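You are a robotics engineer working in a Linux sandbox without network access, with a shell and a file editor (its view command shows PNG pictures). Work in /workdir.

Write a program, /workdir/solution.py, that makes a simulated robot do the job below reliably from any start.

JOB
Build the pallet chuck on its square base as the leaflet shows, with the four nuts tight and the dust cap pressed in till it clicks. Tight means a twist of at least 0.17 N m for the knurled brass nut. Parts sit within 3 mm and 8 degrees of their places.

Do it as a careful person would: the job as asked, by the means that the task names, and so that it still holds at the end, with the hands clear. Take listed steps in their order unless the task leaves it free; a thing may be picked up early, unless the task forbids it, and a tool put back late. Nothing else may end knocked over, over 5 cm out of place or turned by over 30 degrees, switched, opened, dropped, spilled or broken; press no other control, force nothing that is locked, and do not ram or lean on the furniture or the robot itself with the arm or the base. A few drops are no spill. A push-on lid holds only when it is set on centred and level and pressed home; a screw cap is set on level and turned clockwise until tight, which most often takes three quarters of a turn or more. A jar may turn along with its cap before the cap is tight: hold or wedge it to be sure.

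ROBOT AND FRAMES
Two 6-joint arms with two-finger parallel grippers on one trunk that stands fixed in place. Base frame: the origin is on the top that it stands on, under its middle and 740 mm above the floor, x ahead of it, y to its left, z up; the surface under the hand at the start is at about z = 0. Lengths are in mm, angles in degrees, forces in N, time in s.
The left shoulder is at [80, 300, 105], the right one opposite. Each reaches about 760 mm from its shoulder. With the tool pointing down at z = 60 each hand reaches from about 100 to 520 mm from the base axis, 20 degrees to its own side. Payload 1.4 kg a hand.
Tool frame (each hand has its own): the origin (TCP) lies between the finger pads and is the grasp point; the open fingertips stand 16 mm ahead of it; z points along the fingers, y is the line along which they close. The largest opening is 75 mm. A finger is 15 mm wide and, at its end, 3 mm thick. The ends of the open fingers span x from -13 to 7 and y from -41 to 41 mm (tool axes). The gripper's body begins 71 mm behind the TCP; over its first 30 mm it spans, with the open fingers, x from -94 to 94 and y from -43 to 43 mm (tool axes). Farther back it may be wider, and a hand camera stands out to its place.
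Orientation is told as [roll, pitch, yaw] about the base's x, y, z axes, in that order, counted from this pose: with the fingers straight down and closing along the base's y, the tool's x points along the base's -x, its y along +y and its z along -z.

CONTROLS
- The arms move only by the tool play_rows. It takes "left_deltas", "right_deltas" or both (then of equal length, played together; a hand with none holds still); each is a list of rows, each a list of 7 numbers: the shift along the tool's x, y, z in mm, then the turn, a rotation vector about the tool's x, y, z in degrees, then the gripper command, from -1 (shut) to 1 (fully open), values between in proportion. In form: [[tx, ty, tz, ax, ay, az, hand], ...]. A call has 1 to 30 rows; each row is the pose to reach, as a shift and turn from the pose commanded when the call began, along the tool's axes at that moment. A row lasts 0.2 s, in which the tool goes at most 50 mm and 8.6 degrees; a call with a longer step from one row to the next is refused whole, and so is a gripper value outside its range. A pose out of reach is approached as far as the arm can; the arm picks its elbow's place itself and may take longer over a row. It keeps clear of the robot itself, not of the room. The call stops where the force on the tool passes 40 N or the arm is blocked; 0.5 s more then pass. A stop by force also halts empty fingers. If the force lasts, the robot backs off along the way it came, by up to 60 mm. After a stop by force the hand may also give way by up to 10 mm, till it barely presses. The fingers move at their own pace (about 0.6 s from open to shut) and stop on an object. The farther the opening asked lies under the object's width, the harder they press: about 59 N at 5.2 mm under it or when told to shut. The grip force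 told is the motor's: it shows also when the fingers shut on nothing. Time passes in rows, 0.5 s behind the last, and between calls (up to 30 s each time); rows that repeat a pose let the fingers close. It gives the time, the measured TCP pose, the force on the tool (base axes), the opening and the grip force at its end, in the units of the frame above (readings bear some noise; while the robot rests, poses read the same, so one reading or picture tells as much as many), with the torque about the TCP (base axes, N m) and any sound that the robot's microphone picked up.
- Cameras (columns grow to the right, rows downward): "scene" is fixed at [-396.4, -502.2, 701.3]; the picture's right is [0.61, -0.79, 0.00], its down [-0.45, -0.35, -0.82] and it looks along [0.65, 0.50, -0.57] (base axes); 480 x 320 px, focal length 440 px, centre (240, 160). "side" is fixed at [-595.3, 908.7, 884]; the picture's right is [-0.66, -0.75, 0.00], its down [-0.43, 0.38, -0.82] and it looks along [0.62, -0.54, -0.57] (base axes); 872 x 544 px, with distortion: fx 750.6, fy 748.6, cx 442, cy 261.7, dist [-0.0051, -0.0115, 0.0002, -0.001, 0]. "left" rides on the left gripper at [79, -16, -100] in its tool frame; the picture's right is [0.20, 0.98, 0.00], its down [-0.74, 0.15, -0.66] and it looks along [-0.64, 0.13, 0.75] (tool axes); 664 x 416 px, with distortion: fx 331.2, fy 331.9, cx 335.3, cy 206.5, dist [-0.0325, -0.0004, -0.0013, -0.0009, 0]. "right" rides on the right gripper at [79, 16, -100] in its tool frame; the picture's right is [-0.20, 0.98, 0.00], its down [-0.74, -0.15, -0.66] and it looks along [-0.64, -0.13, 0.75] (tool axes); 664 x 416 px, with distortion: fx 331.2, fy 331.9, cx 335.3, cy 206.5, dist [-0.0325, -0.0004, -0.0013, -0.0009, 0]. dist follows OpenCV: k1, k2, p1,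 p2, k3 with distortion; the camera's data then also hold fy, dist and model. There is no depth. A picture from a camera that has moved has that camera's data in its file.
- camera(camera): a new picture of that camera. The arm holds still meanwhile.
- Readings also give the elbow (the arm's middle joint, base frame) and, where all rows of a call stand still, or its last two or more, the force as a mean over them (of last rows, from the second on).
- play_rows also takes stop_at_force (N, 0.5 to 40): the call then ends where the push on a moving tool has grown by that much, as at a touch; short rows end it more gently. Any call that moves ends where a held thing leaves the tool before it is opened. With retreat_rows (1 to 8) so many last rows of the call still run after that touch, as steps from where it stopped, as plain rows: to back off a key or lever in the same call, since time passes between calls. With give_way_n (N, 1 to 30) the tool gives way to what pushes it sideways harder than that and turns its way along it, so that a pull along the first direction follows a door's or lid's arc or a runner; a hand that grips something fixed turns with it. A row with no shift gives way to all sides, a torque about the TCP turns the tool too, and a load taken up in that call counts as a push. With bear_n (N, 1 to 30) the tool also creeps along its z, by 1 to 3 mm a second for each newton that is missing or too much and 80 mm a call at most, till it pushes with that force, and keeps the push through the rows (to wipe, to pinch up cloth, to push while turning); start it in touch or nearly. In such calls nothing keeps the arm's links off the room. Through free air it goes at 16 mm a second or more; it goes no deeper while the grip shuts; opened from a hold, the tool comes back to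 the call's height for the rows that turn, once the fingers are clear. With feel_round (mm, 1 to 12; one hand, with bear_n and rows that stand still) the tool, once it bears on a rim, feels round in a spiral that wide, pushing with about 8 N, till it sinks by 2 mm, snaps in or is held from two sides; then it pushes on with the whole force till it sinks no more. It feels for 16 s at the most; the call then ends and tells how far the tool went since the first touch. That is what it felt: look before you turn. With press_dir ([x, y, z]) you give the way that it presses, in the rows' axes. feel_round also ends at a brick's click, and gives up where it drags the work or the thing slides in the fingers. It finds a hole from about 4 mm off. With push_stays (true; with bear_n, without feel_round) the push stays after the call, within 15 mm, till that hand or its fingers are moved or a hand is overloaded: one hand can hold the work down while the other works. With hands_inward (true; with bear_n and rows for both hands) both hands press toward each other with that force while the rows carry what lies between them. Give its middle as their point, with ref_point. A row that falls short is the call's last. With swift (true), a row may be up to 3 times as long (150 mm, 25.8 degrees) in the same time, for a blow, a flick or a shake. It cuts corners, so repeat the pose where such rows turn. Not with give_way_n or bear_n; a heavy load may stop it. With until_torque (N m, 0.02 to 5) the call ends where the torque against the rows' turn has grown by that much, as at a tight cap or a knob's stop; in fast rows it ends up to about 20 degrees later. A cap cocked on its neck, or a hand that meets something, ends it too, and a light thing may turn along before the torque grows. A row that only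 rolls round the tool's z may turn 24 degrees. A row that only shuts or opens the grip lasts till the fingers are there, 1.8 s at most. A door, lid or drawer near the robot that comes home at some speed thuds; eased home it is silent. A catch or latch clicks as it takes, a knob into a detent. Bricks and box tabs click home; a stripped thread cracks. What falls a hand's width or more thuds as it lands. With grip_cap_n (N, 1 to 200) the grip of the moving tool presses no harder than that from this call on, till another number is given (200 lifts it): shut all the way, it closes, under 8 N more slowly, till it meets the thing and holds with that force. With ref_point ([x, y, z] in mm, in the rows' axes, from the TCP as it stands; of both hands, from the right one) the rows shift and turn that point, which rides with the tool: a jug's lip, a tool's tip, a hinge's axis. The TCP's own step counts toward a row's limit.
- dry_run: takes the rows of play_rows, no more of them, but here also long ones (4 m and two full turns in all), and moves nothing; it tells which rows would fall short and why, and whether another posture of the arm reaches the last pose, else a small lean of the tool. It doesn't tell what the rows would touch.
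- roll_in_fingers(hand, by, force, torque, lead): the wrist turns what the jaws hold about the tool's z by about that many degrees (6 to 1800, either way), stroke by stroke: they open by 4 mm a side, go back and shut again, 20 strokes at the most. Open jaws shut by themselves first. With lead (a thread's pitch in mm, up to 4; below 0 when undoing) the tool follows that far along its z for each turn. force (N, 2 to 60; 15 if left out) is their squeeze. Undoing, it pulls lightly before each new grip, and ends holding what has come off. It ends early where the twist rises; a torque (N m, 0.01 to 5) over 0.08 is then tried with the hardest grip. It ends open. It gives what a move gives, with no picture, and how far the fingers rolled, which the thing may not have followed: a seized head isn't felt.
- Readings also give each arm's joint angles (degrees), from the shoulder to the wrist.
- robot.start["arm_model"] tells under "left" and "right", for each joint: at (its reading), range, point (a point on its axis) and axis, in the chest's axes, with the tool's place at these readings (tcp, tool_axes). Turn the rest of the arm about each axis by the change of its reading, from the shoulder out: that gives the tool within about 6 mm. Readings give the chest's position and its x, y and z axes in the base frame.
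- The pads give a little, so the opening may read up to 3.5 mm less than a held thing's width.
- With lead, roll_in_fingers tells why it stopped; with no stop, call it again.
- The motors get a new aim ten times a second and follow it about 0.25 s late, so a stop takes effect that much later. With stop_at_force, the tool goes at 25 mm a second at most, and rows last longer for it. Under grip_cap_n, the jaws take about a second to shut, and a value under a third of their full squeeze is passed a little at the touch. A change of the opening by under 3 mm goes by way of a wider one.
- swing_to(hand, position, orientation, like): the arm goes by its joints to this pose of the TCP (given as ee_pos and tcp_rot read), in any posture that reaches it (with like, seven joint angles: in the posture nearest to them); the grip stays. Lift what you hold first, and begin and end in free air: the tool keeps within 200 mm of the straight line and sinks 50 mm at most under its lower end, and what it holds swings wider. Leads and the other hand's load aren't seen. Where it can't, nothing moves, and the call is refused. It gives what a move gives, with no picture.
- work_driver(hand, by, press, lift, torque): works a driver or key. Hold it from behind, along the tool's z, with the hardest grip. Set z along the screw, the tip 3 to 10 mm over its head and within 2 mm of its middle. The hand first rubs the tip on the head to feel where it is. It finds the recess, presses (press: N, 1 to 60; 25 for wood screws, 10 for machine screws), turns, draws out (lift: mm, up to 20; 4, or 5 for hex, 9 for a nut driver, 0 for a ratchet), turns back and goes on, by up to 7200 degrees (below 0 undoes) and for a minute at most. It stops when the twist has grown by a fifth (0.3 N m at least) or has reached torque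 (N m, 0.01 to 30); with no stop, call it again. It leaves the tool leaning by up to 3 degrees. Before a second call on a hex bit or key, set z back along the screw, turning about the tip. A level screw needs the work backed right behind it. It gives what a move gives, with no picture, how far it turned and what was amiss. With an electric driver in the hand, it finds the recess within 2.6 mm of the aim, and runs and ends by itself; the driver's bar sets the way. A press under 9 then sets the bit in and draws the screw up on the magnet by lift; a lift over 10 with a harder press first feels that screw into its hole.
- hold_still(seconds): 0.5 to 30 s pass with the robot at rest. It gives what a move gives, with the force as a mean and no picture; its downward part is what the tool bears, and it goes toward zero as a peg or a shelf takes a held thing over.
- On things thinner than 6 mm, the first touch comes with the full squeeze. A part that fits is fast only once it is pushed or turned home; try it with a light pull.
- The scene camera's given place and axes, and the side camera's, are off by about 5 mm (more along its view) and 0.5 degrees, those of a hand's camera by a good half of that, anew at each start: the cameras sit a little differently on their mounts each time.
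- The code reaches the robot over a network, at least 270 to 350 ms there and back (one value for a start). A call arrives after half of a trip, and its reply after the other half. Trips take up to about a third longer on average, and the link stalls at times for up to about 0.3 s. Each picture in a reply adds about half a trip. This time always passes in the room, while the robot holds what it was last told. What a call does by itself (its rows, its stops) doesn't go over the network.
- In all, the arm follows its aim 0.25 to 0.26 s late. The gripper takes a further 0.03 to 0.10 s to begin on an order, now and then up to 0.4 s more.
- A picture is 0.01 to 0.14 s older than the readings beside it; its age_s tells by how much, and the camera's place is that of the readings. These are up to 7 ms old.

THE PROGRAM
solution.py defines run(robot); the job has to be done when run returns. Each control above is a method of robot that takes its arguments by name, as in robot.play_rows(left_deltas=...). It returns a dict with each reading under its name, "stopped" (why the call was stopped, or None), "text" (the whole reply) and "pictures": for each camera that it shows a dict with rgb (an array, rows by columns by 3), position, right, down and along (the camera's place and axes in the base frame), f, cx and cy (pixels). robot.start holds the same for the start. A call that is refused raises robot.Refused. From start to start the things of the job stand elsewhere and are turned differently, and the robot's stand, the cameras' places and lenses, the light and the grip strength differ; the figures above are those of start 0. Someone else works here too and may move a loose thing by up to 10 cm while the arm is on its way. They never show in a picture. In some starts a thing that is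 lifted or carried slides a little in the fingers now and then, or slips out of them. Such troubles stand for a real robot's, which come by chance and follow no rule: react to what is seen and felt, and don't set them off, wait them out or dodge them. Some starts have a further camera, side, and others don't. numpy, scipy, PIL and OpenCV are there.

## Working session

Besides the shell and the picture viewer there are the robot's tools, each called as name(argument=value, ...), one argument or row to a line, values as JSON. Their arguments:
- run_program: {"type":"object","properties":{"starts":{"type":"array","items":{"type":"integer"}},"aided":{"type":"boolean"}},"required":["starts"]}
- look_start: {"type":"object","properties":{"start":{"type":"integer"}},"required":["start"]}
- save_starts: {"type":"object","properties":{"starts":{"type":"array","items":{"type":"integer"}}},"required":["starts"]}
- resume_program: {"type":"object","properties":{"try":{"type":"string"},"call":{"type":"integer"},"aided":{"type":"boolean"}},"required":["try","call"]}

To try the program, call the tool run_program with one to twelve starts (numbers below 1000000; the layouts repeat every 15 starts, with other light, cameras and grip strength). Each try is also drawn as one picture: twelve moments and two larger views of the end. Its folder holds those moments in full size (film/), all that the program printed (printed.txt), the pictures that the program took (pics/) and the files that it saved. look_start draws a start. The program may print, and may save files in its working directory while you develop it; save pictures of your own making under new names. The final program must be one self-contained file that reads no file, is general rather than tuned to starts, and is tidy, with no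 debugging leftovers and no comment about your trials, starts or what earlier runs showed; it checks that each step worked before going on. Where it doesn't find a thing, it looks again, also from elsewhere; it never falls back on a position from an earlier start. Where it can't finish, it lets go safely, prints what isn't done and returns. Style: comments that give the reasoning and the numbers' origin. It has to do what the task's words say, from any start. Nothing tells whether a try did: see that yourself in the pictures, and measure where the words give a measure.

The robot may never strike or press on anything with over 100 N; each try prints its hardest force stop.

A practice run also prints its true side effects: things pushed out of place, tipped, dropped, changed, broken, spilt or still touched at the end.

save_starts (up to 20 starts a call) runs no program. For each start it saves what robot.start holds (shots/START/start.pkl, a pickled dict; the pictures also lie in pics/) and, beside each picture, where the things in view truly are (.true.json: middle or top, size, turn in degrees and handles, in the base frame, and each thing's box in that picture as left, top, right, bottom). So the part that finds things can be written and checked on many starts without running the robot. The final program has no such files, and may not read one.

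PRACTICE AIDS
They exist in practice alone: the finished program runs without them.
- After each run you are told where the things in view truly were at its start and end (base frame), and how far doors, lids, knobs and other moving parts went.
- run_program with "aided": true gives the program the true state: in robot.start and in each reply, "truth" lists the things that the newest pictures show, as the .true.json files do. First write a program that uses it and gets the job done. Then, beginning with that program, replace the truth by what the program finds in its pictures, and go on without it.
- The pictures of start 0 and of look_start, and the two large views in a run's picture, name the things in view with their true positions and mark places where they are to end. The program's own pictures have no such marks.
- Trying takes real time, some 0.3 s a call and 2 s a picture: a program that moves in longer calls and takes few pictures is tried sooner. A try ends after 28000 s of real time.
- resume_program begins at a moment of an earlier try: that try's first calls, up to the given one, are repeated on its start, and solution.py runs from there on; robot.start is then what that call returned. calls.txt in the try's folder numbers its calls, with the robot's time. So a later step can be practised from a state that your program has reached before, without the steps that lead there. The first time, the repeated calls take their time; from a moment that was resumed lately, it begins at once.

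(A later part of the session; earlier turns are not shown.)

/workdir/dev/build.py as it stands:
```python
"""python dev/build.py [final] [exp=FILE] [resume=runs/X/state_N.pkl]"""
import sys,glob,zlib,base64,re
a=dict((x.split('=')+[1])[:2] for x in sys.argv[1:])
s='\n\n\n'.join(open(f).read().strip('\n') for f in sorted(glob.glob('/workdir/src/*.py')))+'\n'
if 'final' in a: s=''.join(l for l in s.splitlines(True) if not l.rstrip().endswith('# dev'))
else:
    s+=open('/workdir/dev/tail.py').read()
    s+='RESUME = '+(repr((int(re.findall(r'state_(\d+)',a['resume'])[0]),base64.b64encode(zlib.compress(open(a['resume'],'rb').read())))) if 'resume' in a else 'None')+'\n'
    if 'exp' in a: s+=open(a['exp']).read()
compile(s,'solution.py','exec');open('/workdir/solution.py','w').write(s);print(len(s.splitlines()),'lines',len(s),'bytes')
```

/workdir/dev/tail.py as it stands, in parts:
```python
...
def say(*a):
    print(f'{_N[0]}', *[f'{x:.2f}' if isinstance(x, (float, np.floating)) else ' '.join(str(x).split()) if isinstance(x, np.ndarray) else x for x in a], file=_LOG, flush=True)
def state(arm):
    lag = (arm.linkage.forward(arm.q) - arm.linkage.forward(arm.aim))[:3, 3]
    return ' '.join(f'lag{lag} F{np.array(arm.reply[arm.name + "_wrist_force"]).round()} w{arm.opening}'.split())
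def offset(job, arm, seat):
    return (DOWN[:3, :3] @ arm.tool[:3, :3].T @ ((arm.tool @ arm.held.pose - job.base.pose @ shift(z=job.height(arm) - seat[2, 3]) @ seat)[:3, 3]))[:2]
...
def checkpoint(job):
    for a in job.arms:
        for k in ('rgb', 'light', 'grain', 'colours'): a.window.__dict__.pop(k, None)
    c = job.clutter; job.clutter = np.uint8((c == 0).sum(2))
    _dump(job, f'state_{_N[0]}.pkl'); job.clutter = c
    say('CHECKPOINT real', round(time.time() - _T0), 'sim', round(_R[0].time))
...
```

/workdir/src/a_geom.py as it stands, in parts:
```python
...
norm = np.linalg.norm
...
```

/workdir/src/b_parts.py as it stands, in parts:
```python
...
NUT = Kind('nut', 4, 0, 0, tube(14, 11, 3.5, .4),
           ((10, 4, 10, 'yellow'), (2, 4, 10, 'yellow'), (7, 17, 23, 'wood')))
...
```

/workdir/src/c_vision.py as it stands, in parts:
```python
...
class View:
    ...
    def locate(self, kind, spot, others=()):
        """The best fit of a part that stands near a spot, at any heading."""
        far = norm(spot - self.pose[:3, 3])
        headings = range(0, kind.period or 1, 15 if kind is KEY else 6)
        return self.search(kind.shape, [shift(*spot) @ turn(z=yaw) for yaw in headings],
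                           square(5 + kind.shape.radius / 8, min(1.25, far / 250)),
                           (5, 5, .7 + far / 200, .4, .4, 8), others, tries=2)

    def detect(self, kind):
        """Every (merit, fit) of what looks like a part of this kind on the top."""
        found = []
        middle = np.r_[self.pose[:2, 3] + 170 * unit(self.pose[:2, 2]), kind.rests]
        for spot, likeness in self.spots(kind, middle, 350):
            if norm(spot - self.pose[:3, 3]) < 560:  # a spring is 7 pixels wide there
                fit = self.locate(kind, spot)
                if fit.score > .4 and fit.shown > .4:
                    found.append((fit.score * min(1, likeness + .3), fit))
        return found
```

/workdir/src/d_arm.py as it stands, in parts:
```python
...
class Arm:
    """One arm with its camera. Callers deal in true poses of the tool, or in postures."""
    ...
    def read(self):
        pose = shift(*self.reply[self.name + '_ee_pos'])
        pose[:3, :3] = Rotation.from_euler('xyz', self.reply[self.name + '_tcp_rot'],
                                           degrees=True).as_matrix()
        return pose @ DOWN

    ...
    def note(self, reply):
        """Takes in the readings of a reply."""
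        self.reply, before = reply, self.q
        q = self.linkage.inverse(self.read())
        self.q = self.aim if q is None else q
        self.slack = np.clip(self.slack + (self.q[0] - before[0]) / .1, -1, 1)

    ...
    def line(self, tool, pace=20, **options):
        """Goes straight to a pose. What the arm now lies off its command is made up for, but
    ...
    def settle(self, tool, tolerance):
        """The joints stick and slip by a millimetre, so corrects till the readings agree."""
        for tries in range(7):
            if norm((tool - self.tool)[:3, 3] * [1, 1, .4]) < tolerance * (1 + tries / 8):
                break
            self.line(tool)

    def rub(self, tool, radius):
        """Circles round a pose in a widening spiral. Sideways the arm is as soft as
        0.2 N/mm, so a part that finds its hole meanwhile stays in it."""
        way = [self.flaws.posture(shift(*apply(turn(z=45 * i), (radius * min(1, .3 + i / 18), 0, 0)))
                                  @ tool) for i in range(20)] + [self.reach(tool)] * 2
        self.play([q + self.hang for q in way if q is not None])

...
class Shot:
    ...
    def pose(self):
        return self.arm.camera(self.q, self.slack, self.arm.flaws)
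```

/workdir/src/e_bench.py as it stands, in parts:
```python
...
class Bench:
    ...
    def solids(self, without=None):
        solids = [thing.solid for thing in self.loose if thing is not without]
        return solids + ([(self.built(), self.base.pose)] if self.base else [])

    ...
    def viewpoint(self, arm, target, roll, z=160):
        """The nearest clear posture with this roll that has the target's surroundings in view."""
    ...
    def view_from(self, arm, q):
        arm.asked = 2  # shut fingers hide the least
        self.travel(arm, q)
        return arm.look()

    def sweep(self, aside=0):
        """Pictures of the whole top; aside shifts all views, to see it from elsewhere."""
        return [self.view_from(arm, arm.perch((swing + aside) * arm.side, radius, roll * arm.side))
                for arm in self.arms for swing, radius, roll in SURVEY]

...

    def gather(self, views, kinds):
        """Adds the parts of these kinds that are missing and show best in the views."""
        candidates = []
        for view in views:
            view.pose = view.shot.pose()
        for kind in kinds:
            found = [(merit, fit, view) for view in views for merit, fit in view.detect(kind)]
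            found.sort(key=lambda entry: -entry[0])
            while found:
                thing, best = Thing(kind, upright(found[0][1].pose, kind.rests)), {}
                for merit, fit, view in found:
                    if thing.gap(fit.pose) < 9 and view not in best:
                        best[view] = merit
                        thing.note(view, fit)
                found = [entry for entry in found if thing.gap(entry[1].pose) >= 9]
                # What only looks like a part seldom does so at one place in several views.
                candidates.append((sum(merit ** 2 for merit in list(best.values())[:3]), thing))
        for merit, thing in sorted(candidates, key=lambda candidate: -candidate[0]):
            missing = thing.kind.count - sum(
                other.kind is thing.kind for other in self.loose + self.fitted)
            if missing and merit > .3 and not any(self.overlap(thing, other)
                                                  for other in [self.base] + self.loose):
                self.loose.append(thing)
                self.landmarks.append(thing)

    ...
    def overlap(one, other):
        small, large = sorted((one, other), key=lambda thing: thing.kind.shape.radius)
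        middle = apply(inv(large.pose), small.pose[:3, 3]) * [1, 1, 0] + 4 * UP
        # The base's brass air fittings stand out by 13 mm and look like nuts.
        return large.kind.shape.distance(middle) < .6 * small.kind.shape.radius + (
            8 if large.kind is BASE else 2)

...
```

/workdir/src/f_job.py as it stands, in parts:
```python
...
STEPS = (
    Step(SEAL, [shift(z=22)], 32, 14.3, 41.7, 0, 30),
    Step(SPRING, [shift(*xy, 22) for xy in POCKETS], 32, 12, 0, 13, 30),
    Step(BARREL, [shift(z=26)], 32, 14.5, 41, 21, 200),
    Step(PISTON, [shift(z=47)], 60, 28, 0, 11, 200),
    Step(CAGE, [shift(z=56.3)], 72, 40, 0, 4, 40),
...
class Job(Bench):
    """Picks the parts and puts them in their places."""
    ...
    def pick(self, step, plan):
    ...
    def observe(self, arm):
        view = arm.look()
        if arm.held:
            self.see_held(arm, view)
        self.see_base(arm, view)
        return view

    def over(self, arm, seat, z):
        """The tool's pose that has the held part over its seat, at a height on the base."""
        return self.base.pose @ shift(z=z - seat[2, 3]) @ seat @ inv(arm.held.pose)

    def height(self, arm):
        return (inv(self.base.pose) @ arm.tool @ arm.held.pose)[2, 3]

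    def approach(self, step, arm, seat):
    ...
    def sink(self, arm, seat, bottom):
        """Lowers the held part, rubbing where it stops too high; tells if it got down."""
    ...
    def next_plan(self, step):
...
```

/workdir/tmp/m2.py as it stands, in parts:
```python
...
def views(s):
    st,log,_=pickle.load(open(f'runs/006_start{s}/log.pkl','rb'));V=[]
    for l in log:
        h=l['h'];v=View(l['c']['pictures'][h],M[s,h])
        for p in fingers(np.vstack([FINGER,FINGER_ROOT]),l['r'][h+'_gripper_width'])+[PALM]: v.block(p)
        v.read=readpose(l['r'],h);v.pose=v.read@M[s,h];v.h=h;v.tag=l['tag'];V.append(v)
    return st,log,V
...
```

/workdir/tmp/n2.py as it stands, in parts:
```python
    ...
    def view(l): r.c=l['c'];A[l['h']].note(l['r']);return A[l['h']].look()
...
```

```bash
cd /workdir; grep -vE " (base|pick|CHECKPOINT) " runs/009_start0/log.txt | cut -c1-260 | head -150
```

```text
54 PLAN seal 25.94 left [182.6 436.6] 0.00 14.30
60 grip [-0.4 0.2 -0.3 0.1 0. 0.2] lag[ 0.5 -0. 1.2] F[0. 0. 1.] w14.5
62 held 0.71 0.73 0.71 [-0.3 -0. 0. -0. -0.2 0.1]
64 held 0.82 0.73 0.82 [-0. -0.1 0.1 -0.1 0.2 0.3]
69 held 0.86 0.73 0.86 [ 0. -0.1 0. -0. -0.1 0.1]
73 above 33.24 [0. 0.1] lag[ 0.3 0.6 -1.4] F[ 1. -1. -0.] w14.5
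74 down 32.15 [-0.3 0.1] lag[0.3 1.1 0.3] F[-0. 1. 1.] w14.5
78 done 0.91 0.67 [-0.1 0.1 -0.7 0.7 0.3 0.3]
78 PLAN spring 0.79 left [ 78. 148.6] 0.00 12
84 grip [ 0.3 1. 0. -0.1 0.1 0. ] lag[-0.9 0.3 1.6] F[1. 0. 1.] w11.2
86 held 0.20 0.45 0.19 [ 0.1 0.1 -0. -0.1 -0.4 -0. ]
88 held 0.34 0.45 0.34 [-0.1 0. -0. -0. -0.4 -0. ]
92 held 0.32 0.45 0.32 [ 0. 0. -0. -0. -0.2 -0. ]
97 TRY 0 [0.6 1.2]
98 down 31.64 [ 0.5 -0.3] lag[0.6 1.6 2.1] F[ 2. -2. 2.] w11.2
99 down 31.33 [ 0.6 -0.2] lag[0.7 0.7 5.8] F[-0. 1. 3.] w11.2
100 rub 27.89 [-0.5 -1.4] lag[ 0.3 -1. -0.4] F[-1. 1. -1.] w11.2
101 down 26.69 [-0.2 -1.1] lag[-0.3 -1.5 2.4] F[-0. -0. 0.] w11.2
102 down 21.97 [-0.7 -0.5] lag[-1. -1.6 1.6] F[-0. 1. -0.] w11.2
104 held 0.36 0.45 0.36 [ 0. 0. 0. 0. -0.2 -0. ]
105 TRY 1 [-1.7 0.7]
106 down 32.73 [ 0.1 -0.4] lag[-1.2 -0.6 -0.2] F[ 2. -1. 0.] w11.2
107 down 31.54 [ 0.1 -0.2] lag[-0.8 -0.1 2.6] F[ 1. -1. 2.] w11.2
108 down 31.34 [ 0.2 -0.1] lag[-0.8 -0.2 6.4] F[ 0. -1. 6.] w11.2
109 rub 31.46 [-0.7 -0.5] lag[ 0.3 -0.3 3.3] F[-1. 1. 1.] w11.2
110 down 31.25 [-0. -0.3] lag[ 0.2 -0.2 7.1] F[-2. 1. 3.] w11.2
111 rub 28.73 [ 1. -2.1] lag[ 1.1 -2.1 0.6] F[-2. 2. -1.] w11.2
112 down 25.25 [ 1.2 -1.1] lag[ 1. -4.1 1.1] F[-1. 1. -0.] w11.2
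113 down 21.76 [ 1.2 -1.1] lag[ 2.1 -4.9 1.5] F[ 1. -0. 2.] w11.2
115 held 0.31 0.48 0.31 [-0. -0. 0. -0. -0.1 0. ]
120 TRY 2 [-1.2 -1.4]
121 down 33.09 [ 0.8 -0.3] lag[ 0.1 -0.1 1.9] F[0. 0. 0.] w11.2
122 down 31.49 [ 0.7 -0.4] lag[ 0.3 -0.9 4.3] F[ 0. -0. 2.] w11.2
123 down 31.29 [ 0.8 -0.4] lag[ 0.6 -1.6 8.1] F[ 2. -2. 6.] w11.2
124 rub 31.51 [-0.9 -1.3] lag[-0.4 -1.2 3.4] F[-1. 1. 2.] w11.1
125 down 31.41 [-0.6 -1. ] lag[-1.1 -1.1 7.3] F[-1. 0. 4.] w11.1
126 rub 28.42 [ 0.7 -0.2] lag[ 1.9 -0.3 0.3] F[ 0. 2. -0.] w11.4
127 down 26.37 [1.1 0.5] lag[ 2.5 -0.8 2.2] F[-0. 1. 0.] w11.4
128 down 21.95 [0.7 0.6] lag[ 3.3 -1. 1.8] F[ 2. -1. 2.] w11.4
130 held 0.31 0.50 0.31 [ 0. -0. 0. -0. -0.2 0. ]
133 TRY 3 [ 1.3 -1.1]
134 down 32.40 [-0. -0.1] lag[-1. -0.5 1. ] F[-1. -1. 0.] w11.4
135 down 31.30 [0.2 0.1] lag[-0.9 -0.4 3.9] F[-0. -0. 2.] w11.1
136 down 31.10 [0.4 0.2] lag[-0.6 -0.4 7.7] F[ 2. -1. 5.] w11.1
137 rub 31.35 [-0.4 -1. ] lag[ 0.5 -0.4 3.4] F[-1. 1. 2.] w11.1
138 down 31.23 [-0.3 -0.9] lag[-0.1 -1.1 7.3] F[-1. 1. 3.] w11.1
139 rub 27.52 [-1.1 -0.3] lag[ 0.4 0.4 -0.4] F[-1. 1. -1.] w11.3
140 down 25.02 [-0.7 -0.4] lag[-0.3 0.5 1. ] F[-1. 2. -0.] w11.3
141 down 22.40 [-0.4 0.1] lag[-0.5 0.8 2.4] F[0. 0. 0.] w11.3
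143 held 0.38 0.45 0.31 [-0.8 0. 1.6 -0.1 -0.3 -0. ]
148 TRY 4 [1.1 1.4]
149   !! play_rows ["left joints allow a turn about the tool's z of: [130.0, -120.0]", 'the left tool went since the first touch: [-0.2, -1.4, -9.5]', 'stopped in row 2 (left hand): it sank and bears again, or is held from two sides; the commanded pose is now 
149 feel 20.58 [0.8 0.8] lag[0. 0. 0.] F[ 1. -0. 0.] w11.3 15.30 ['chest axes: [[1.0, 0.0, 0.0], [0.0, 1.0, 0.0], [0.0, 0.0, 1.0]]', 'stopped in row 2 (left hand): it sank and bears again, or is held from two sides; the commanded pose is now the measured one']
151 instep 37.46 [1.2 0.8] lag[ 0.2 -0.4 -2.5] F[ 0. -0. 0.] w11.3
153 held 0.33 0.47 0.33 [-0. 0. -0. -0. -0. -0.]
156 TRY 5 [-1.3 0.6]
157 feel 29.36 [-0.9 1.4] lag[0. 0. 0.] F[-2. 0. 5.] w11.3 17.80 ['chest position: [-0.1, -0.1, 105.0]', 'chest axes: [[1.0, 0.0, 0.0001], [0.0, 1.0, 0.0], [-0.0001, 0.0, 1.0]]']
159 instep 36.72 [-1.6 1.3] lag[-0.7 -0.2 -3.2] F[ 3. -1. -0.] w11.3
161 held 0.30 0.47 0.30 [ 0.1 -0. 0. -0. -0.1 0. ]
167 TRY 6 [-1.2 -2. ]
168 feel 29.52 [-0. -1.9] lag[0. 0. 0.] F[-4. 4. 4.] w11.3 17.90 ['chest position: [-0.1, -0.1, 105.0]', 'chest axes: [[1.0, 0.0, 0.0001], [0.0, 1.0, 0.0], [-0.0001, 0.0, 1.0]]']
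170 instep 38.02 [-1.5 -2.3] lag[-1.2 0.4 -2. ] F[-3. 1. -3.] w11.3
172 held 0.34 0.47 0.34 [ 0.1 -0. 0. -0. -0.3 0. ]
173 TRY 7 [ 1.3 -0.6]
174 feel 19.82 [ 1.7 -0.2] lag[0. 0. 0.] F[ 2. -2. 7.] w11.3 18.40 ['chest position: [-0.1, -0.1, 105.0]', 'chest axes: [[1.0, 0.0, 0.0001], [0.0, 1.0, 0.0], [-0.0001, 0.0, 1.0]]']
176 instep 37.12 [ 0.2 -0.4] lag[-1. 0.8 -2.9] F[ 2. -2. -1.] w11.3
179 held 0.35 0.47 0.35 [ 0.2 -0. 0. 0. -0.6 0. ]
181 held 0.36 0.45 0.36 [ 0.1 0. 0. -0. -0.3 -0. ]
185 above 34.46 [0.5 0.3] lag[ 0.1 0.8 -1.2] F[ 1. -1. -1.] w11.3
186 down 30.97 [-0.4 0.3] lag[-0.1 1.2 -0.7] F[1. 0. 1.] w11.3
187 down 28.68 [1.1 0.2] lag[0.6 0.6 1. ] F[ 0. -0. 1.] w11.3
188 down 26.10 [ 0.6 -0.6] lag[ 0.7 -0.1 2.4] F[0. 1. 0.] w11.3
189 down 21.38 [0.7 0. ] lag[ 1.4 -0.5 1.7] F[ 1. -0. 1.] w11.3
193 done 0.76 0.83 [ 0.1 -0.2 -1. -0. 0.1 -0. ]
193 PLAN spring 0.88 left [117.4 111.6] 0.00 12
200 grip [-0.3 0.5 1.2 -0.2 0. -0.1] lag[-0.1 0.7 1.1] F[-0. 1. 0.] w10.9
202 held 0.18 0.40 0.18 [-0.6 0. -0. -0. 0.4 -0. ]
204 held 0.28 0.40 0.28 [-0. 0. -0. 0. -0.3 -0. ]
207 held 0.23 0.44 0.23 [-0.1 0. -0. -0. -0. -0. ]
213 above 34.72 [0.4 0.4] lag[ 0.1 0.7 -0.5] F[-1. 1. -1.] w10.9
214 down 32.20 [0. 0.1] lag[0.2 0.7 1. ] F[-0. 1. 1.] w10.9
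215 down 28.81 [ 0.3 -0.5] lag[-0. 0.2 1.6] F[-0. 0. 1.] w10.9
216 down 24.74 [ 0.6 -0.9] lag[ 0.3 -0.3 1.5] F[ 1. -0. 1.] w10.9
217 down 21.94 [ 0.3 -0.6] lag[ 0.2 -0.7 2.7] F[ 0. -0. 2.] w10.9
221 done 0.74 0.84 [-0.4 -0.3 -0.9 -0.1 0.4 0. ]
221 PLAN spring 1.12 left [189.1 47.3] 0.00 12
227 grip [ 0.9 -0.2 0.2 -0.1 0.4 0.1] lag[0.8 0.3 0.5] F[ 0. 1. -0.] w11.3
229 held 0.20 0.43 0.20 [-0.1 0. 0. -0. 0. -0. ]
231 held 0.24 0.43 0.24 [-0.3 0. -0. -0. -0.2 -0. ]
234 held 0.23 0.43 0.23 [-0. 0. -0. -0. -0.1 -0. ]
238 above 34.26 [-0.2 -0.4] lag[-0.4 0.4 -0.5] F[-1. -0. -1.] w11.3
239 down 32.48 [ 0.9 -0.3] lag[-0.2 -0.4 1.8] F[ 0. -0. 0.] w11.3
240 down 28.31 [-0.1 -0.7] lag[-0.4 -0.3 1.6] F[ 0. -0. 0.] w11.3
241 down 22.82 [ 0.3 -0.2] lag[-0.4 -0.6 0. ] F[ 0. -2. -0.] w11.3
242 down 21.60 [ 0.3 -0. ] lag[-0.7 -1.3 1.1] F[ 2. -1. 2.] w11.3
246 done 0.75 0.81 [ 0.2 -0.1 -0.3 -0.2 0.2 -0. ]
246 PLAN spring 1.23 left [361.1 386.7] 0.00 12
253 grip [ 0.2 -1.3 1.3 0.2 0. -0. ] lag[-0. -0.5 0.7] F[-0. -1. -0.] w11.5
255 held 0.36 0.46 0.30 [-1.1 0. -0. -0. 0.5 -0. ]
257 held 0.34 0.46 0.34 [ 0.2 0.1 0. -0. -0.2 -0. ]
260 held 0.32 0.45 0.32 [ 0. 0.1 -0. 0. -0.2 -0. ]
263 above 33.54 [-0.3 -0.1] lag[-0.3 1. -1.4] F[-0. 1. -1.] w11.5
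264 down 32.49 [ 0.5 -1.4] lag[-0.4 0. 1.5] F[ 1. -0. -0.] w11.5
265 down 27.95 [ 0.5 -0.2] lag[0.3 0.1 1. ] F[ 1. -1. 1.] w11.5
266 down 23.13 [0.3 0.4] lag[ 0.3 -0.5 0.2] F[ 1. -2. -0.] w11.5
267 down 21.63 [0.2 0.4] lag[ 0.6 -0.3 1.3] F[ 0. -1. 1.] w11.5
271 done 0.75 0.81 [ 0.1 0.3 -0.7 -0.2 0.1 -0.1]
271 PLAN spring 1.92 left [471.3 451.3] 0.00 12
278 grip [-0.1 0.2 2.4 -0.2 0.1 -0. ] lag[-0.2 -0.1 0.5] F[2. 0. 0.] w11.1
280 held 0.41 0.44 0.41 [-0.2 0. -0. -0. 0.3 -0. ]
282 held 0.28 0.44 0.28 [ 0.3 0. 0. 0. -0.7 -0. ]
285 held 0.31 0.44 0.31 [ 0.1 0. 0. 0. -0.4 -0. ]
290 above 34.03 [-0. 0.4] lag[ 0.8 0.1 -0.7] F[-1. 1. -0.] w11.1
291 down 29.75 [ 0.4 -0.1] lag[ 1.2 0.1 -1. ] F[-0. 1. 1.] w11.1
292 down 26.06 [-0. -0.3] lag[ 0.8 -0.2 -0.7] F[ 1. -1. 0.] w11.1
293 down 24.01 [-0.2 -0.7] lag[ 0.2 -0.6 1.3] F[-2. 0. -0.] w11.1
294 down 21.91 [-0.1 -0.5] lag[ 0.2 -0.6 2.7] F[-0. 0. 1.] w11.1
298 done 0.76 0.84 [-0.2 0.2 -0.8 0.4 0.3 0.1]
298 PLAN spring 2.32 left [455.6 87.4] 8.00 12
305 grip [-0.8 0. -0.3 -0. -0.5 -0.1] lag[-0.1 0.2 -0.4] F[ 1. -1. -0.] w11.2
307 held 0.42 0.56 0.42 [ 0.2 0.1 0. -0.1 0. 0. ]
309 held 0.30 0.56 0.30 [-0.4 0.1 -0.1 -0.1 0.1 0. ]
312 held 0.34 0.56 0.34 [-0.1 0.1 -0. -0.1 0. 0. ]
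317 above 34.66 [0.5 0.4] lag[ 0.1 1.4 -2.8] F[ 0. 0. -1.] w11.4
318 down 33.56 [ 0.6 -0.4] lag[-0.2 0.5 0.2] F[-0. 0. -0.] w11.4
319 down 32.48 [1.5 0.3] lag[1.2 0.2 3.1] F[-0. -0. 1.] w11.4
320 down 32.29 [1.6 0. ] lag[ 1.7 -1. 6.9] F[ 1. -1. 4.] w11.4
321 rub 32.24 [4.1 0. ] lag[ 1.2 -1.3 2.5] F[-0. 1. 1.] w11.4
322 down 32.08 [3.2 0.9] lag[ 3.1 -3.6 6.2] F[-2. 1. 2.] w11.4
323 rub 31.92 [1.6 0.1] lag[0.3 0.7 2.5] F[-2. 2. 0.] w11.4
324 down 31.82 [1. 1.3] lag[ 1.2 -0.5 6.4] F[ 2. -0. 4.] w11.4
326 held 0.31 0.55 0.31 [-0.1 0. -0. 0. -0. 0. ]
329 above 33.74 [0.2 0.2] lag[ 0.9 0.5 -1.7] F[ 2. -1. 0.] w11.4
330 down 32.37 [-1.1 -0.6] lag[-0.1 1.3 0.9] F[ 2. -2. 1.] w11.4
331 down 32.05 [-1.1 -0.4] lag[-1.1 1.9 4.6] F[-1. 2. 0.] w11.4
332 rub 29.84 [0.7 0.3] lag[-0.3 1.1 0.3] F[-0. 2. -2.] w11.4
333 down 27.25 [0.7 0.2] lag[0.3 0.6 1.7] F[-0. 0. 0.] w11.4
334 down 24.26 [ 0.8 -0. ] lag[ 0.5 -0.3 2.7] F[1. 0. 0.] w11.4
335 down 22.26 [0.3 0.1] lag[ 1. -0.1 4.4] F[-0. 0. 2.] w11.4
339 done 0.82 0.89 [ 0.2 -0.4 0.1 -0.3 -0.5 0. ]
339 PLAN barrel 1.42 left [434.2 232.8] 0.00 14.50
345 grip [ 0.7 0.8 -0.4 -0.1 0.3 -0.1] lag[-0.4 1.1 3.1] F[-1. 1. 0.] w15.7
347 held 0.81 0.67 0.79 [-2.6 -0.2 0.1 -0.2 0.1 -0.5]
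349 held 0.79 0.67 0.79 [-0. 0. -0.1 0.1 0.2 -0. ]
353 held 0.84 0.67 0.84 [-0. 0. -0. 0.1 -0. -0. ]
357 above 34.87 [0.2 0.4] lag[-5.5 0.2 -7.5] F[-1. 1. -3.] w15.7
358 down 31.82 [0.6 0.5] lag[-5. -0.1 -6.5] F[ 1. -1. -4.] w15.7
359 down 27.55 [-0.6 0.3] lag[-4.9 0.5 -6.9] F[ 1. -2. -3.] w15.7
360 down 26.22 [-0.1 0.4] lag[-5. 0.3 -5.4] F[ 1. -0. -3.] w15.7
364 done 0.85 0.72 [ 0. 0.3 -0.3 0.3 0.1 0.4]
```

```bash
cd /workdir
awk '$1>364' runs/009_start0/log.txt | grep -vE " (pick) " | cut -c1-100 | tail -32; ls runs/009_start0; tail -2 runs/009_start0/calls.txt; head -3 runs/009_start0/calls.txt
cat > tmp/x4.py <<'E'
def experiment(job):
    step = STEPS[6]; Job.holds = staticmethod(lambda s, h=Job.holds: list(h(s))[:1])
    plan = job.next_plan(step); job.pick(step, plan); arm, seat = plan.arm, plan.seat
    job.approach(step, arm, seat); job.observe(arm)
    arm.settle(job.over(arm, seat, step.entry + 2.5), .4)
    say('above', job.height(arm), offset(job, arm, seat), state(arm))
    job.sink(arm, seat, 70); job.observe(arm)
    arm.line(arm.tool); checkpoint(job)
    for k in range(3):
        r = arm.robot.roll_in_fingers(hand=arm.name, by=360, force=20, torque=.2, lead=1); arm.note(r)
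        say('roll', job.height(arm), offset(job, arm, seat), state(arm), r['time'], r[arm.name + '_moment'], r['text'].split('\n')[-1])
        job.observe(arm)
E
```

```text
412 down 57.42 [0.3 0.2] lag[ 0.1 -0.5 3.2] F[ 2. -1. 3.] w38.6
416 base 0.73 0.80 [-0.1 0.6 0.1 0.2 -0. -0. ]
416 done 0.69 0.96 [-0.3 0.3 1.7 1.8 -0.6 -0. ]
416 CHECKPOINT real 682 sim 723
416 PLAN cover 5.91 left [422.3 -78.9] 24.00 58
426 grip [ 0.1 0.4 -0.4 -0.1 -0. -0.1] lag[-0.7 -0.8 1.2] F[ 1. -2. 0.] w57.1
428 held 0.80 0.80 0.78 [ 0.4 0.3 0.5 -0.2 -0.7 -0.1]
430 held 0.76 0.79 0.76 [ 0.1 0. -0. 0.1 0.7 -0.1]
430 base 0.78 0.25 [-1.2 -0.4 -0.3 -0.4 0. -0.3]
432 held 0.76 0.79 0.76 [-0. -0. -0. -0. 0. -0.]
432 base 0.51 0.01 [ 3.3 -0.2 -0.1 0.1 0.1 0.4]
434 held 0.76 0.79 0.76 [ 0. -0. -0. -0. 0. -0.]
434 base 0.78 0.01 [ 1.4 -0.1 -0.4 0.1 0.1 0.4]
441 above 82.86 [0.5 0.5] lag[ -8.3 6.7 -14.2] F[ 2. -0. -4.] w57.4
442 down 81.46 [0.4 0.1] lag[ -8.1 6.7 -11.5] F[ 1. 0. -2.] w57.4
443 down 81.17 [0.3 0.2] lag[-7.8 6.9 -7.8] F[-0. 1. -2.] w57.4
444 rub 81.50 [-2.1 0.7] lag[ -9.8 7.4 -12.4] F[-1. 2. -5.] w57.4
445 down 79.19 [-0.3 0.2] lag[-10. 7.9 -10.7] F[-0. 1. -4.] w57.4
446 down 75.79 [-0.4 0.4] lag[ -9.8 8. -11.1] F[-0. 1. -3.] w57.4
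447 down 72.27 [0. 0.7] lag[ -9.9 7.4 -11.3] F[ 0. 1. -4.] w57.4
448 down 69.98 [0.1 0.5] lag[-9.5 7.8 -9.8] F[ 0. 1. -4.] w57.4
449 down 68.18 [-0.3 0.4] lag[-9.5 7.7 -9.1] F[ 0. -0. -2.] w57.4
450 down 67.98 [-0.4 0.7] lag[-9.5 7.8 -7.4] F[-0. -1. -1.] w57.4
451 rub 67.95 [-0.2 0.3] lag[ -8.8 6.5 -12.7] F[-1. 1. -5.] w57.4
452 down 65.00 [-0.8 0.7] lag[ -9.4 7.5 -11.5] F[-0. 0. -4.] w57.4
453 down 63.07 [0.1 0.8] lag[-9.2 7.8 -9.5] F[-0. 1. -3.] w57.4
454 down 60.73 [-0.5 0.4] lag[-9.5 7.6 -9.5] F[ 1. -1. -3.] w57.4
455 down 60.56 [-0.5 0.1] lag[-9.3 8. -9. ] F[-1. 1. -3.] w57.4
459 base 0.14 0.72 [ 1.6 -1. -0.7 0.2 0.1 0.6]
459 done 0.72 0.75 [ 1.5 1.3 -0.2 0.1 0. 0.7]
459 CHECKPOINT real 809 sim 789
459 END real 809 sim 789
calls.txt
film
film.png
log.txt
pics
printed.txt
solution.py
state_193.pkl
state_221.pkl
state_246.pkl
state_271.pkl
state_298.pkl
state_339.pkl
state_364.pkl
state_390.pkl
state_416.pkl
state_459.pkl
state_54.pkl
state_78.pkl
texts.txt
tr
458 789.4 s play_rows
459 789.6 s camera
1 2.8 s play_rows
2 3.2 s camera
3 6.2 s play_rows
```

```bash
cd /workdir && python dev/build.py exp=tmp/x4.py resume=runs/009_start0/state_459.pkl
```

```text
1360 lines 191087 bytes
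```

resume_program(
  try="009_start0",
  call=459,
)

```text
start 0: the program ran to its end; ended at 794 s after 2 calls; force stops 0; side effects: none; picture: runs/010_start0/film.png
truly, at the start (base frame, mm): square chuck base middle [332.0, 98.0, 41.0], turned -91.0 degrees; yellow die spring middle [188.0, 47.0, 13.0], turned -55.0 degrees; yellow die spring middle [77.0, 147.0, 13.0], turned -102.0 degrees; yellow die spring middle [117.0, 111.0, 13.0], turned -55.0 degrees; yellow die spring middle [359.0, 386.0, 13.0], turned -73.0 degrees; yellow die spring middle [470.0, 451.0, 13.0], turned -109.0 degrees; yellow die spring middle [455.0, 87.0, 13.0], turned -1.0 degrees; red seal middle [181.0, 436.0, 14.0], turned -92.0 degrees; chuck barrel middle [433.0, 233.0, 17.0], turned -95.0 degrees; steel piston middle [468.0, 378.0, 13.0], turned -98.0 degrees; brass ball cage middle [402.0, 556.0, 9.0], turned -68.0 degrees; teal chuck cover middle [422.0, -79.0, 13.0], turned -96.0 degrees; steel key block middle [144.0, 4.0, 14.0], turned 21.0 degrees; steel key block middle [229.0, -130.0, 14.0], turned -128.0 degrees; steel key block middle [181.0, -208.0, 14.0], turned 63.0 degrees; steel key block middle [305.0, -119.0, 14.0], turned 90.0 degrees
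truly, at the end (base frame, mm): square chuck base middle [332.0, 98.0, 41.0], turned -91.0 degrees; yellow die spring middle [319.0, 87.0, 35.0], turned -56.0 degrees; yellow die spring middle [320.0, 109.0, 35.0], turned -72.0 degrees; yellow die spring middle [339.0, 120.0, 35.0], turned -28.0 degrees; yellow die spring middle [358.0, 108.0, 34.0], turned -123.0 degrees; yellow die spring middle [338.0, 76.0, 35.0], turned 159.0 degrees; yellow die spring middle [357.0, 86.0, 34.0], turned -31.0 degrees; red seal middle [338.0, 98.0, 24.0], turned -179.0 degrees; chuck barrel middle [339.0, 98.0, 43.0], turned -161.0 degrees; steel piston middle [339.0, 98.0, 59.0], turned -137.0 degrees; brass ball cage middle [339.0, 98.0, 66.0], turned -134.0 degrees; teal chuck cover middle [338.0, 97.0, 73.0], turned -91.0 degrees; steel key block middle [144.0, 4.0, 14.0], turned 21.0 degrees; steel key block middle [229.0, -130.0, 14.0], turned -128.0 degrees; steel key block middle [181.0, -208.0, 14.0], turned 63.0 degrees; steel key block middle [305.0, -119.0, 14.0], turned 90.0 degrees
in experiment
    plan = job.next_plan(step); job.pick(step, plan); arm, seat = plan.arm, plan.seat
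                                ~~~~~~~~^^^^^^^^^^^^
  File "solution.py", line 1144, in pick
    raise Trouble(f'the {kind.name} is not where it was')
<run_path>.Trouble: the nut is not where it was
```

```bash
cd /workdir; cut -c1-330 runs/010_start0/log.txt; grep roll_in runs/010_start0/texts.txt; python dev/show.py 010_start0 '*held' s=3 c=480 n=4 tip=1
```

```text
459 CHECKPOINT real 729 sim 0
459 PLAN nut 1.91 left [346.1 243.5] 0.00 22
461 pick 0.02 1.00 [-2.8 -6.1 0. 0. 0. -0. ]
461 Traceback (most recent call last):
  File "solution.py", line 1341, in run
    (globals().get('experiment') or Job.build)(job)
    ~~~~~~~~~~~~~~~~~~~~~~~~~~~~~~~~~~~~~~~~~~^^^^^
  File "solution.py", line 1351, in experiment
    plan = job.next_plan(step); job.pick(step, plan); arm, seat = plan.arm, plan.seat
                                ~~~~~~~~^^^^^^^^^^^^
  File "solution.py", line 1144, in pick
    raise Trouble(f'the {kind.name} is not where it was')
<run_path>.Trouble: the nut is not where it was

461 END real 733 sim 794Traceback (most recent call last):
  File "/workdir/dev/show.py", line 20, in <module>
    mont(ims,int(a.get('n',4)),labels=L);print(len(ims))
    ~~~~^^^^^^^^^^^^^^^^^^^^^^^^^^^^^^^^
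  File "/workdir/dev/mont.py", line 4, in mont
    h=max(i.shape[0] for i in ims); w=max(i.shape[1] for i in ims)
ValueError: max() iterable argument is empty
```

View /workdir/tmp/m.png

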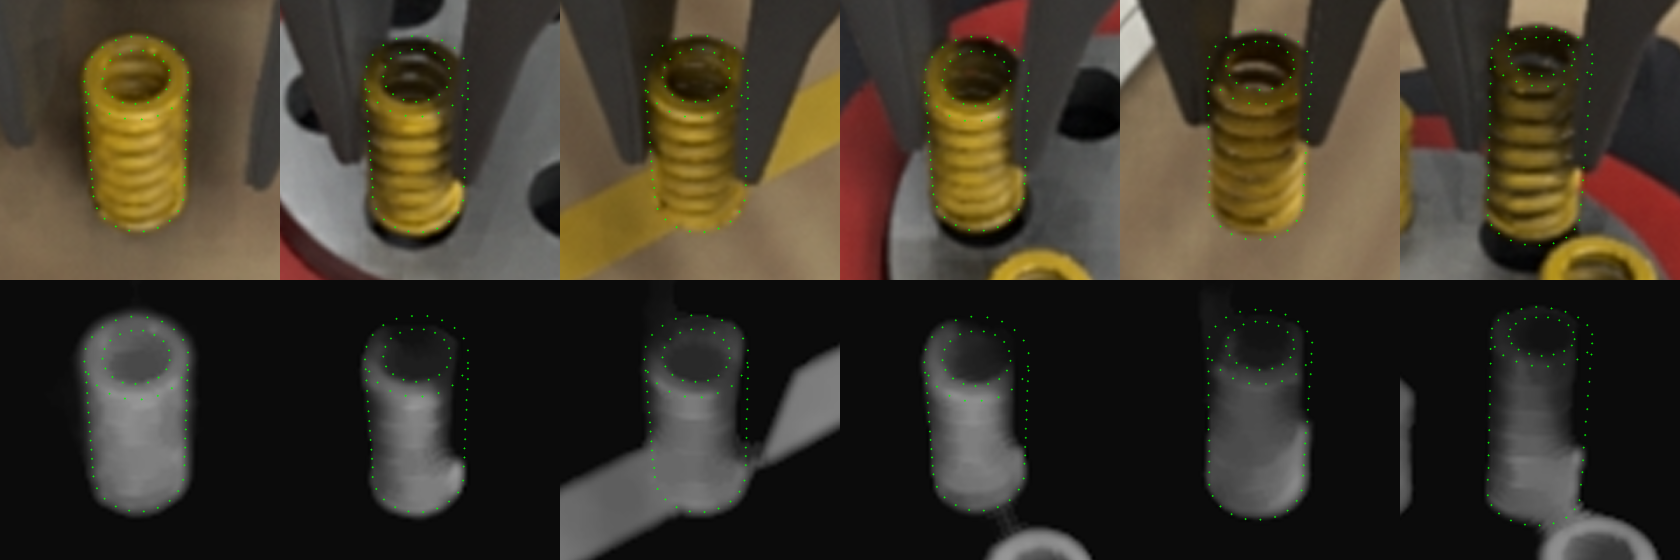

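```bash
cd /workdir && sed -i '2a if os.path.exists("/workdir/tmp/m.png"): os.remove("/workdir/tmp/m.png")' dev/show.py && python dev/show.py 010_start0 '*pick' s=1 n=1
```

```text
1
```

View /workdir/tmp/m.png

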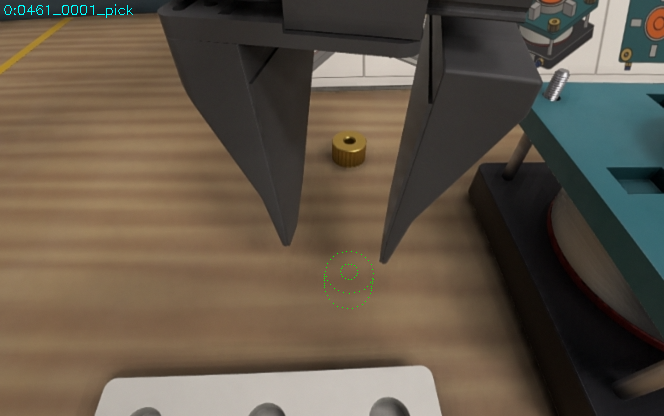

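```bash
cd /workdir && python - <<'E'
p='/workdir/src/e_bench.py';s=open(p).read()
s=s.replace('''    def gather(self, views, kinds):
        """Adds the parts of these kinds that are missing and show best in the views."""
''','''    def missing(self, kind):
        return kind.count - sum(thing.kind is kind for thing in self.loose + self.fitted)

    def hunt(self, kind, near):
        """Looks for a lost part: round a point first, then all over, each time from elsewhere."""
        arm = min(self.arms, key=lambda arm: norm(near - arm.linkage.foot))
        self.gather([self.view_from(arm, self.viewpoint(arm, near, roll)) for roll in (-70, 0, 70)],
                    [kind], self.solids())
        for aside in (8, -8, 20):
            if self.missing(kind):
                self.gather(self.sweep(aside), [kind], self.solids())

    def gather(self, views, kinds, others=()):
        """Adds the parts of these kinds that are missing and show best in the views."""
''')
s=s.replace("""            found = [(merit, fit, view) for view in views for merit, fit in view.detect(kind)]
""","""            found = [(merit, fit, view) for view in views
                     for merit, fit in view.detect(kind, others)]
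""")
s=s.replace("""            missing = thing.kind.count - sum(
                other.kind is thing.kind for other in self.loose + self.fitted)
            if missing and merit > .3 and not any(self.overlap(thing, other)
                                                  for other in [self.base] + self.loose):
""","""            if self.missing(thing.kind) and merit > .3 and not any(
                    self.overlap(thing, other) for other in [self.base] + self.loose):
                if others: say('FOUND', thing.kind.name, merit, thing.pose[:2, 3])  # dev
""")
open(p,'w').write(s)
p='/workdir/src/c_vision.py';s=open(p).read()
s=s.replace("def detect(self, kind):","def detect(self, kind, others):").replace("fit = self.locate(kind, spot)\n","fit = self.locate(kind, spot, others)\n")
open(p,'w').write(s)
p='/workdir/tmp/x4.py';s=open(p).read()
s=s.replace("    plan = job.next_plan(step); job.pick(step, plan); arm,","""    while True:
        plan = job.next_plan(step)
        try: job.pick(step, plan); break
        except Trouble: job.loose.remove(plan.thing); job.hunt(NUT, plan.thing.pose[:3, 3])
    arm,""")
open(p,'w').write(s)
E
python dev/build.py exp=tmp/x4.py resume=runs/009_start0/state_459.pkl
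```

```text
1376 lines 191840 bytes
```

resume_program(
  try="009_start0",
  call=459,
)

```text
start 0: the program ran to its end; ended at 991 s after 44 calls; force stops 0; side effects: none; picture: runs/011_start0/film.png
truly, at the start (base frame, mm): square chuck base middle [332.0, 98.0, 41.0], turned -91.0 degrees; yellow die spring middle [188.0, 47.0, 13.0], turned -55.0 degrees; yellow die spring middle [77.0, 147.0, 13.0], turned -102.0 degrees; yellow die spring middle [117.0, 111.0, 13.0], turned -55.0 degrees; yellow die spring middle [359.0, 386.0, 13.0], turned -73.0 degrees; yellow die spring middle [470.0, 451.0, 13.0], turned -109.0 degrees; yellow die spring middle [455.0, 87.0, 13.0], turned -1.0 degrees; red seal middle [181.0, 436.0, 14.0], turned -92.0 degrees; chuck barrel middle [433.0, 233.0, 17.0], turned -95.0 degrees; steel piston middle [468.0, 378.0, 13.0], turned -98.0 degrees; brass ball cage middle [402.0, 556.0, 9.0], turned -68.0 degrees; teal chuck cover middle [422.0, -79.0, 13.0], turned -96.0 degrees; steel key block middle [144.0, 4.0, 14.0], turned 21.0 degrees; steel key block middle [229.0, -130.0, 14.0], turned -128.0 degrees; steel key block middle [181.0, -208.0, 14.0], turned 63.0 degrees; steel key block middle [305.0, -119.0, 14.0], turned 90.0 degrees
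truly, at the end (base frame, mm): square chuck base middle [332.0, 98.0, 41.0], turned -91.0 degrees; red seal middle [338.0, 98.0, 24.0], turned -179.0 degrees; chuck barrel middle [339.0, 98.0, 43.0], turned -161.0 degrees; steel piston middle [339.0, 98.0, 59.0], turned -137.0 degrees; brass ball cage middle [339.0, 98.0, 66.0], turned -134.0 degrees; teal chuck cover middle [338.0, 97.0, 73.0], turned -91.0 degrees; steel key block middle [144.0, 4.0, 14.0], turned 21.0 degrees; steel key block middle [229.0, -130.0, 14.0], turned -128.0 degrees; steel key block middle [181.0, -208.0, 14.0], turned 63.0 degrees; steel key block middle [305.0, -119.0, 14.0], turned 90.0 degrees; knurled brass nut middle [230.0, 65.0, 7.0], turned 89.0 degrees; knurled brass nut middle [438.0, 229.0, 7.0], turned -45.0 degrees; knurled brass nut middle [304.0, -51.0, 7.0], turned -28.0 degrees; knurled brass nut middle [288.0, 151.0, 83.0], turned -151.0 degrees; orange dust cap middle [258.0, -375.0, 13.0], turned -1.0 degrees; spring rack middle [265.0, 270.0, 6.0], turned -90.0 degrees
```

```bash
cd /workdir; cut -c1-330 runs/011_start0/log.txt; grep roll_in runs/011_start0/texts.txt; python dev/show.py 011_start0 '*held' s=3 c=480 n=4 tip=1
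```

```text
459 CHECKPOINT real 1 sim 0
459 PLAN nut 1.91 left [346.1 243.5] 0.00 22
461 pick 0.02 1.00 [-3.4 -6.2 -0. 0. -0. -0. ]
467 FOUND nut 1.35 [438.6 229.9]
467 CHECKPOINT real 20 sim 804
467 PLAN nut 2.22 left [181.3 -63.5] 0.00 22
469 pick 0.68 1.00 [ 1.4 1.1 0.1 -0. 0. -0. ]
471 pick 0.64 1.00 [-0.3 0.3 -0.1 -0. 0. 0. ]
474 grip [ 0.1 -0.7 1.6 0.2 0.2 -0. ] lag[-0.5 -1.3 1.7] F[ 1. -2. 2.] w20.8
476 held 0.63 0.63 0.63 [-0. 0.1 -0.1 0. -0. -0. ]
478 held 0.56 0.63 0.56 [-0. 0.1 -0. 0.1 -0.1 -0. ]
478 base 0.62 0.55 [ 0.5 1. 0.5 -0. -0. 0.6]
481 held 0.60 0.63 0.60 [-0. 0. 0. 0. -0. -0.]
481 base 0.60 0.50 [ 0.5 -0.4 -0.3 -0.1 -0. 0.1]
487 above 83.14 [-0.1 0.7] lag[-0.8 0.3 -1.6] F[ 1. -1. 1.] w20.7
488 down 81.34 [0.3 0.4] lag[-0.6 -0. 0.6] F[ 1. -1. -0.] w20.7
489 down 78.36 [0.3 0.1] lag[-0. 0.4 1.7] F[-0. 0. 0.] w20.7
490 down 75.75 [0.8 0.6] lag[0.9 0.5 3.1] F[-1. 0. 0.] w20.8
491 down 75.56 [0.9 0.2] lag[1.7 0.2 6.9] F[ 2. -2. 5.] w20.7
492 rub 75.76 [0.4 0.4] lag[1.3 0.3 2.3] F[ 0. 2. -1.] w20.7
493 down 75.56 [0.6 0.3] lag[1.9 0.3 6.1] F[0. 1. 2.] w20.7
494 rub 75.37 [0.5 0.2] lag[1.4 0.2 1.9] F[-1. 2. -1.] w20.6
495 down 75.26 [0.7 0.1] lag[ 2. -0.1 5.7] F[1. 1. 3.] w20.6
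496 held 0.62 0.63 0.62 [-0.2 0.1 -0. 0. 0.4 -0. ]
496 base 0.63 0.46 [-0.2 0.5 -0.2 0.1 -0. -0. ]
497 CHECKPOINT real 112 sim 857
498 roll 72.14 [ 0.4 -0.1] lag[ 2.8 -1.8 2.7] F[ 1. 0. -0.] w75.2 918.80 [0.0, 0.0, -0.02] strokes: 4
499 held 0.73 1.00 0.63 [ 1.3 -0.1 -2.2 -0. -3.8 0. ]
499 base 0.75 0.57 [ 0.6 -1.2 0.1 -0. -0. 0.1]
500   !! roll_in_fingers ['fingers rolled: 1.0', 'strokes: 1', 'stopped: the grip shut on nothing']
500 roll 98.49 [4.9 2.6] lag[-0.2 -6.1 27.1] F[-0. 0. 1.] w0.1 987.50 [0.03, -0.01, 0.01] stopped: the grip shut on nothing
501 held 0.05 0.56 -0.09 [ 1.3 0.3 4.7 0. -0.1 0. ]
501 base 0.74 0.72 [-0.5 -0.1 -0.3 0.1 0.1 -0.1]
502   !! roll_in_fingers ['fingers rolled: 0.0', 'strokes: 0', 'stopped: the jaws are shut, and hold nothing']
502 roll 94.02 [4. 2.3] lag[-0.2 -6.1 27.1] F[-1. -1. -0.] w0.1 990.60 [0.02, -0.02, 0.01] stopped: the jaws are shut, and hold nothing
503 held 0.13 0.75 0.06 [ 1.4 0.5 11.1 0. -4.3 -0. ]
503 base 0.77 0.69 [ 0. -0. 0. -0. 0. -0.]
503 END real 254 sim 991
498 roll_in_fingers {'hand': 'left', 'by': 360, 'force': 20, 'torque': 0.2, 'lead': 1} ['fingers rolled: 102.0', 'strokes: 4']
500 roll_in_fingers {'hand': 'left', 'by': 360, 'force': 20, 'torque': 0.2, 'lead': 1} ['fingers rolled: 1.0', 'strokes: 1', 'stopped: the grip shut on nothing']
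502 roll_in_fingers {'hand': 'left', 'by': 360, 'force': 20, 'torque': 0.2, 'lead': 1} ['fingers rolled: 0.0', 'strokes: 0', 'stopped: the jaws are shut, and hold nothing']
7
```

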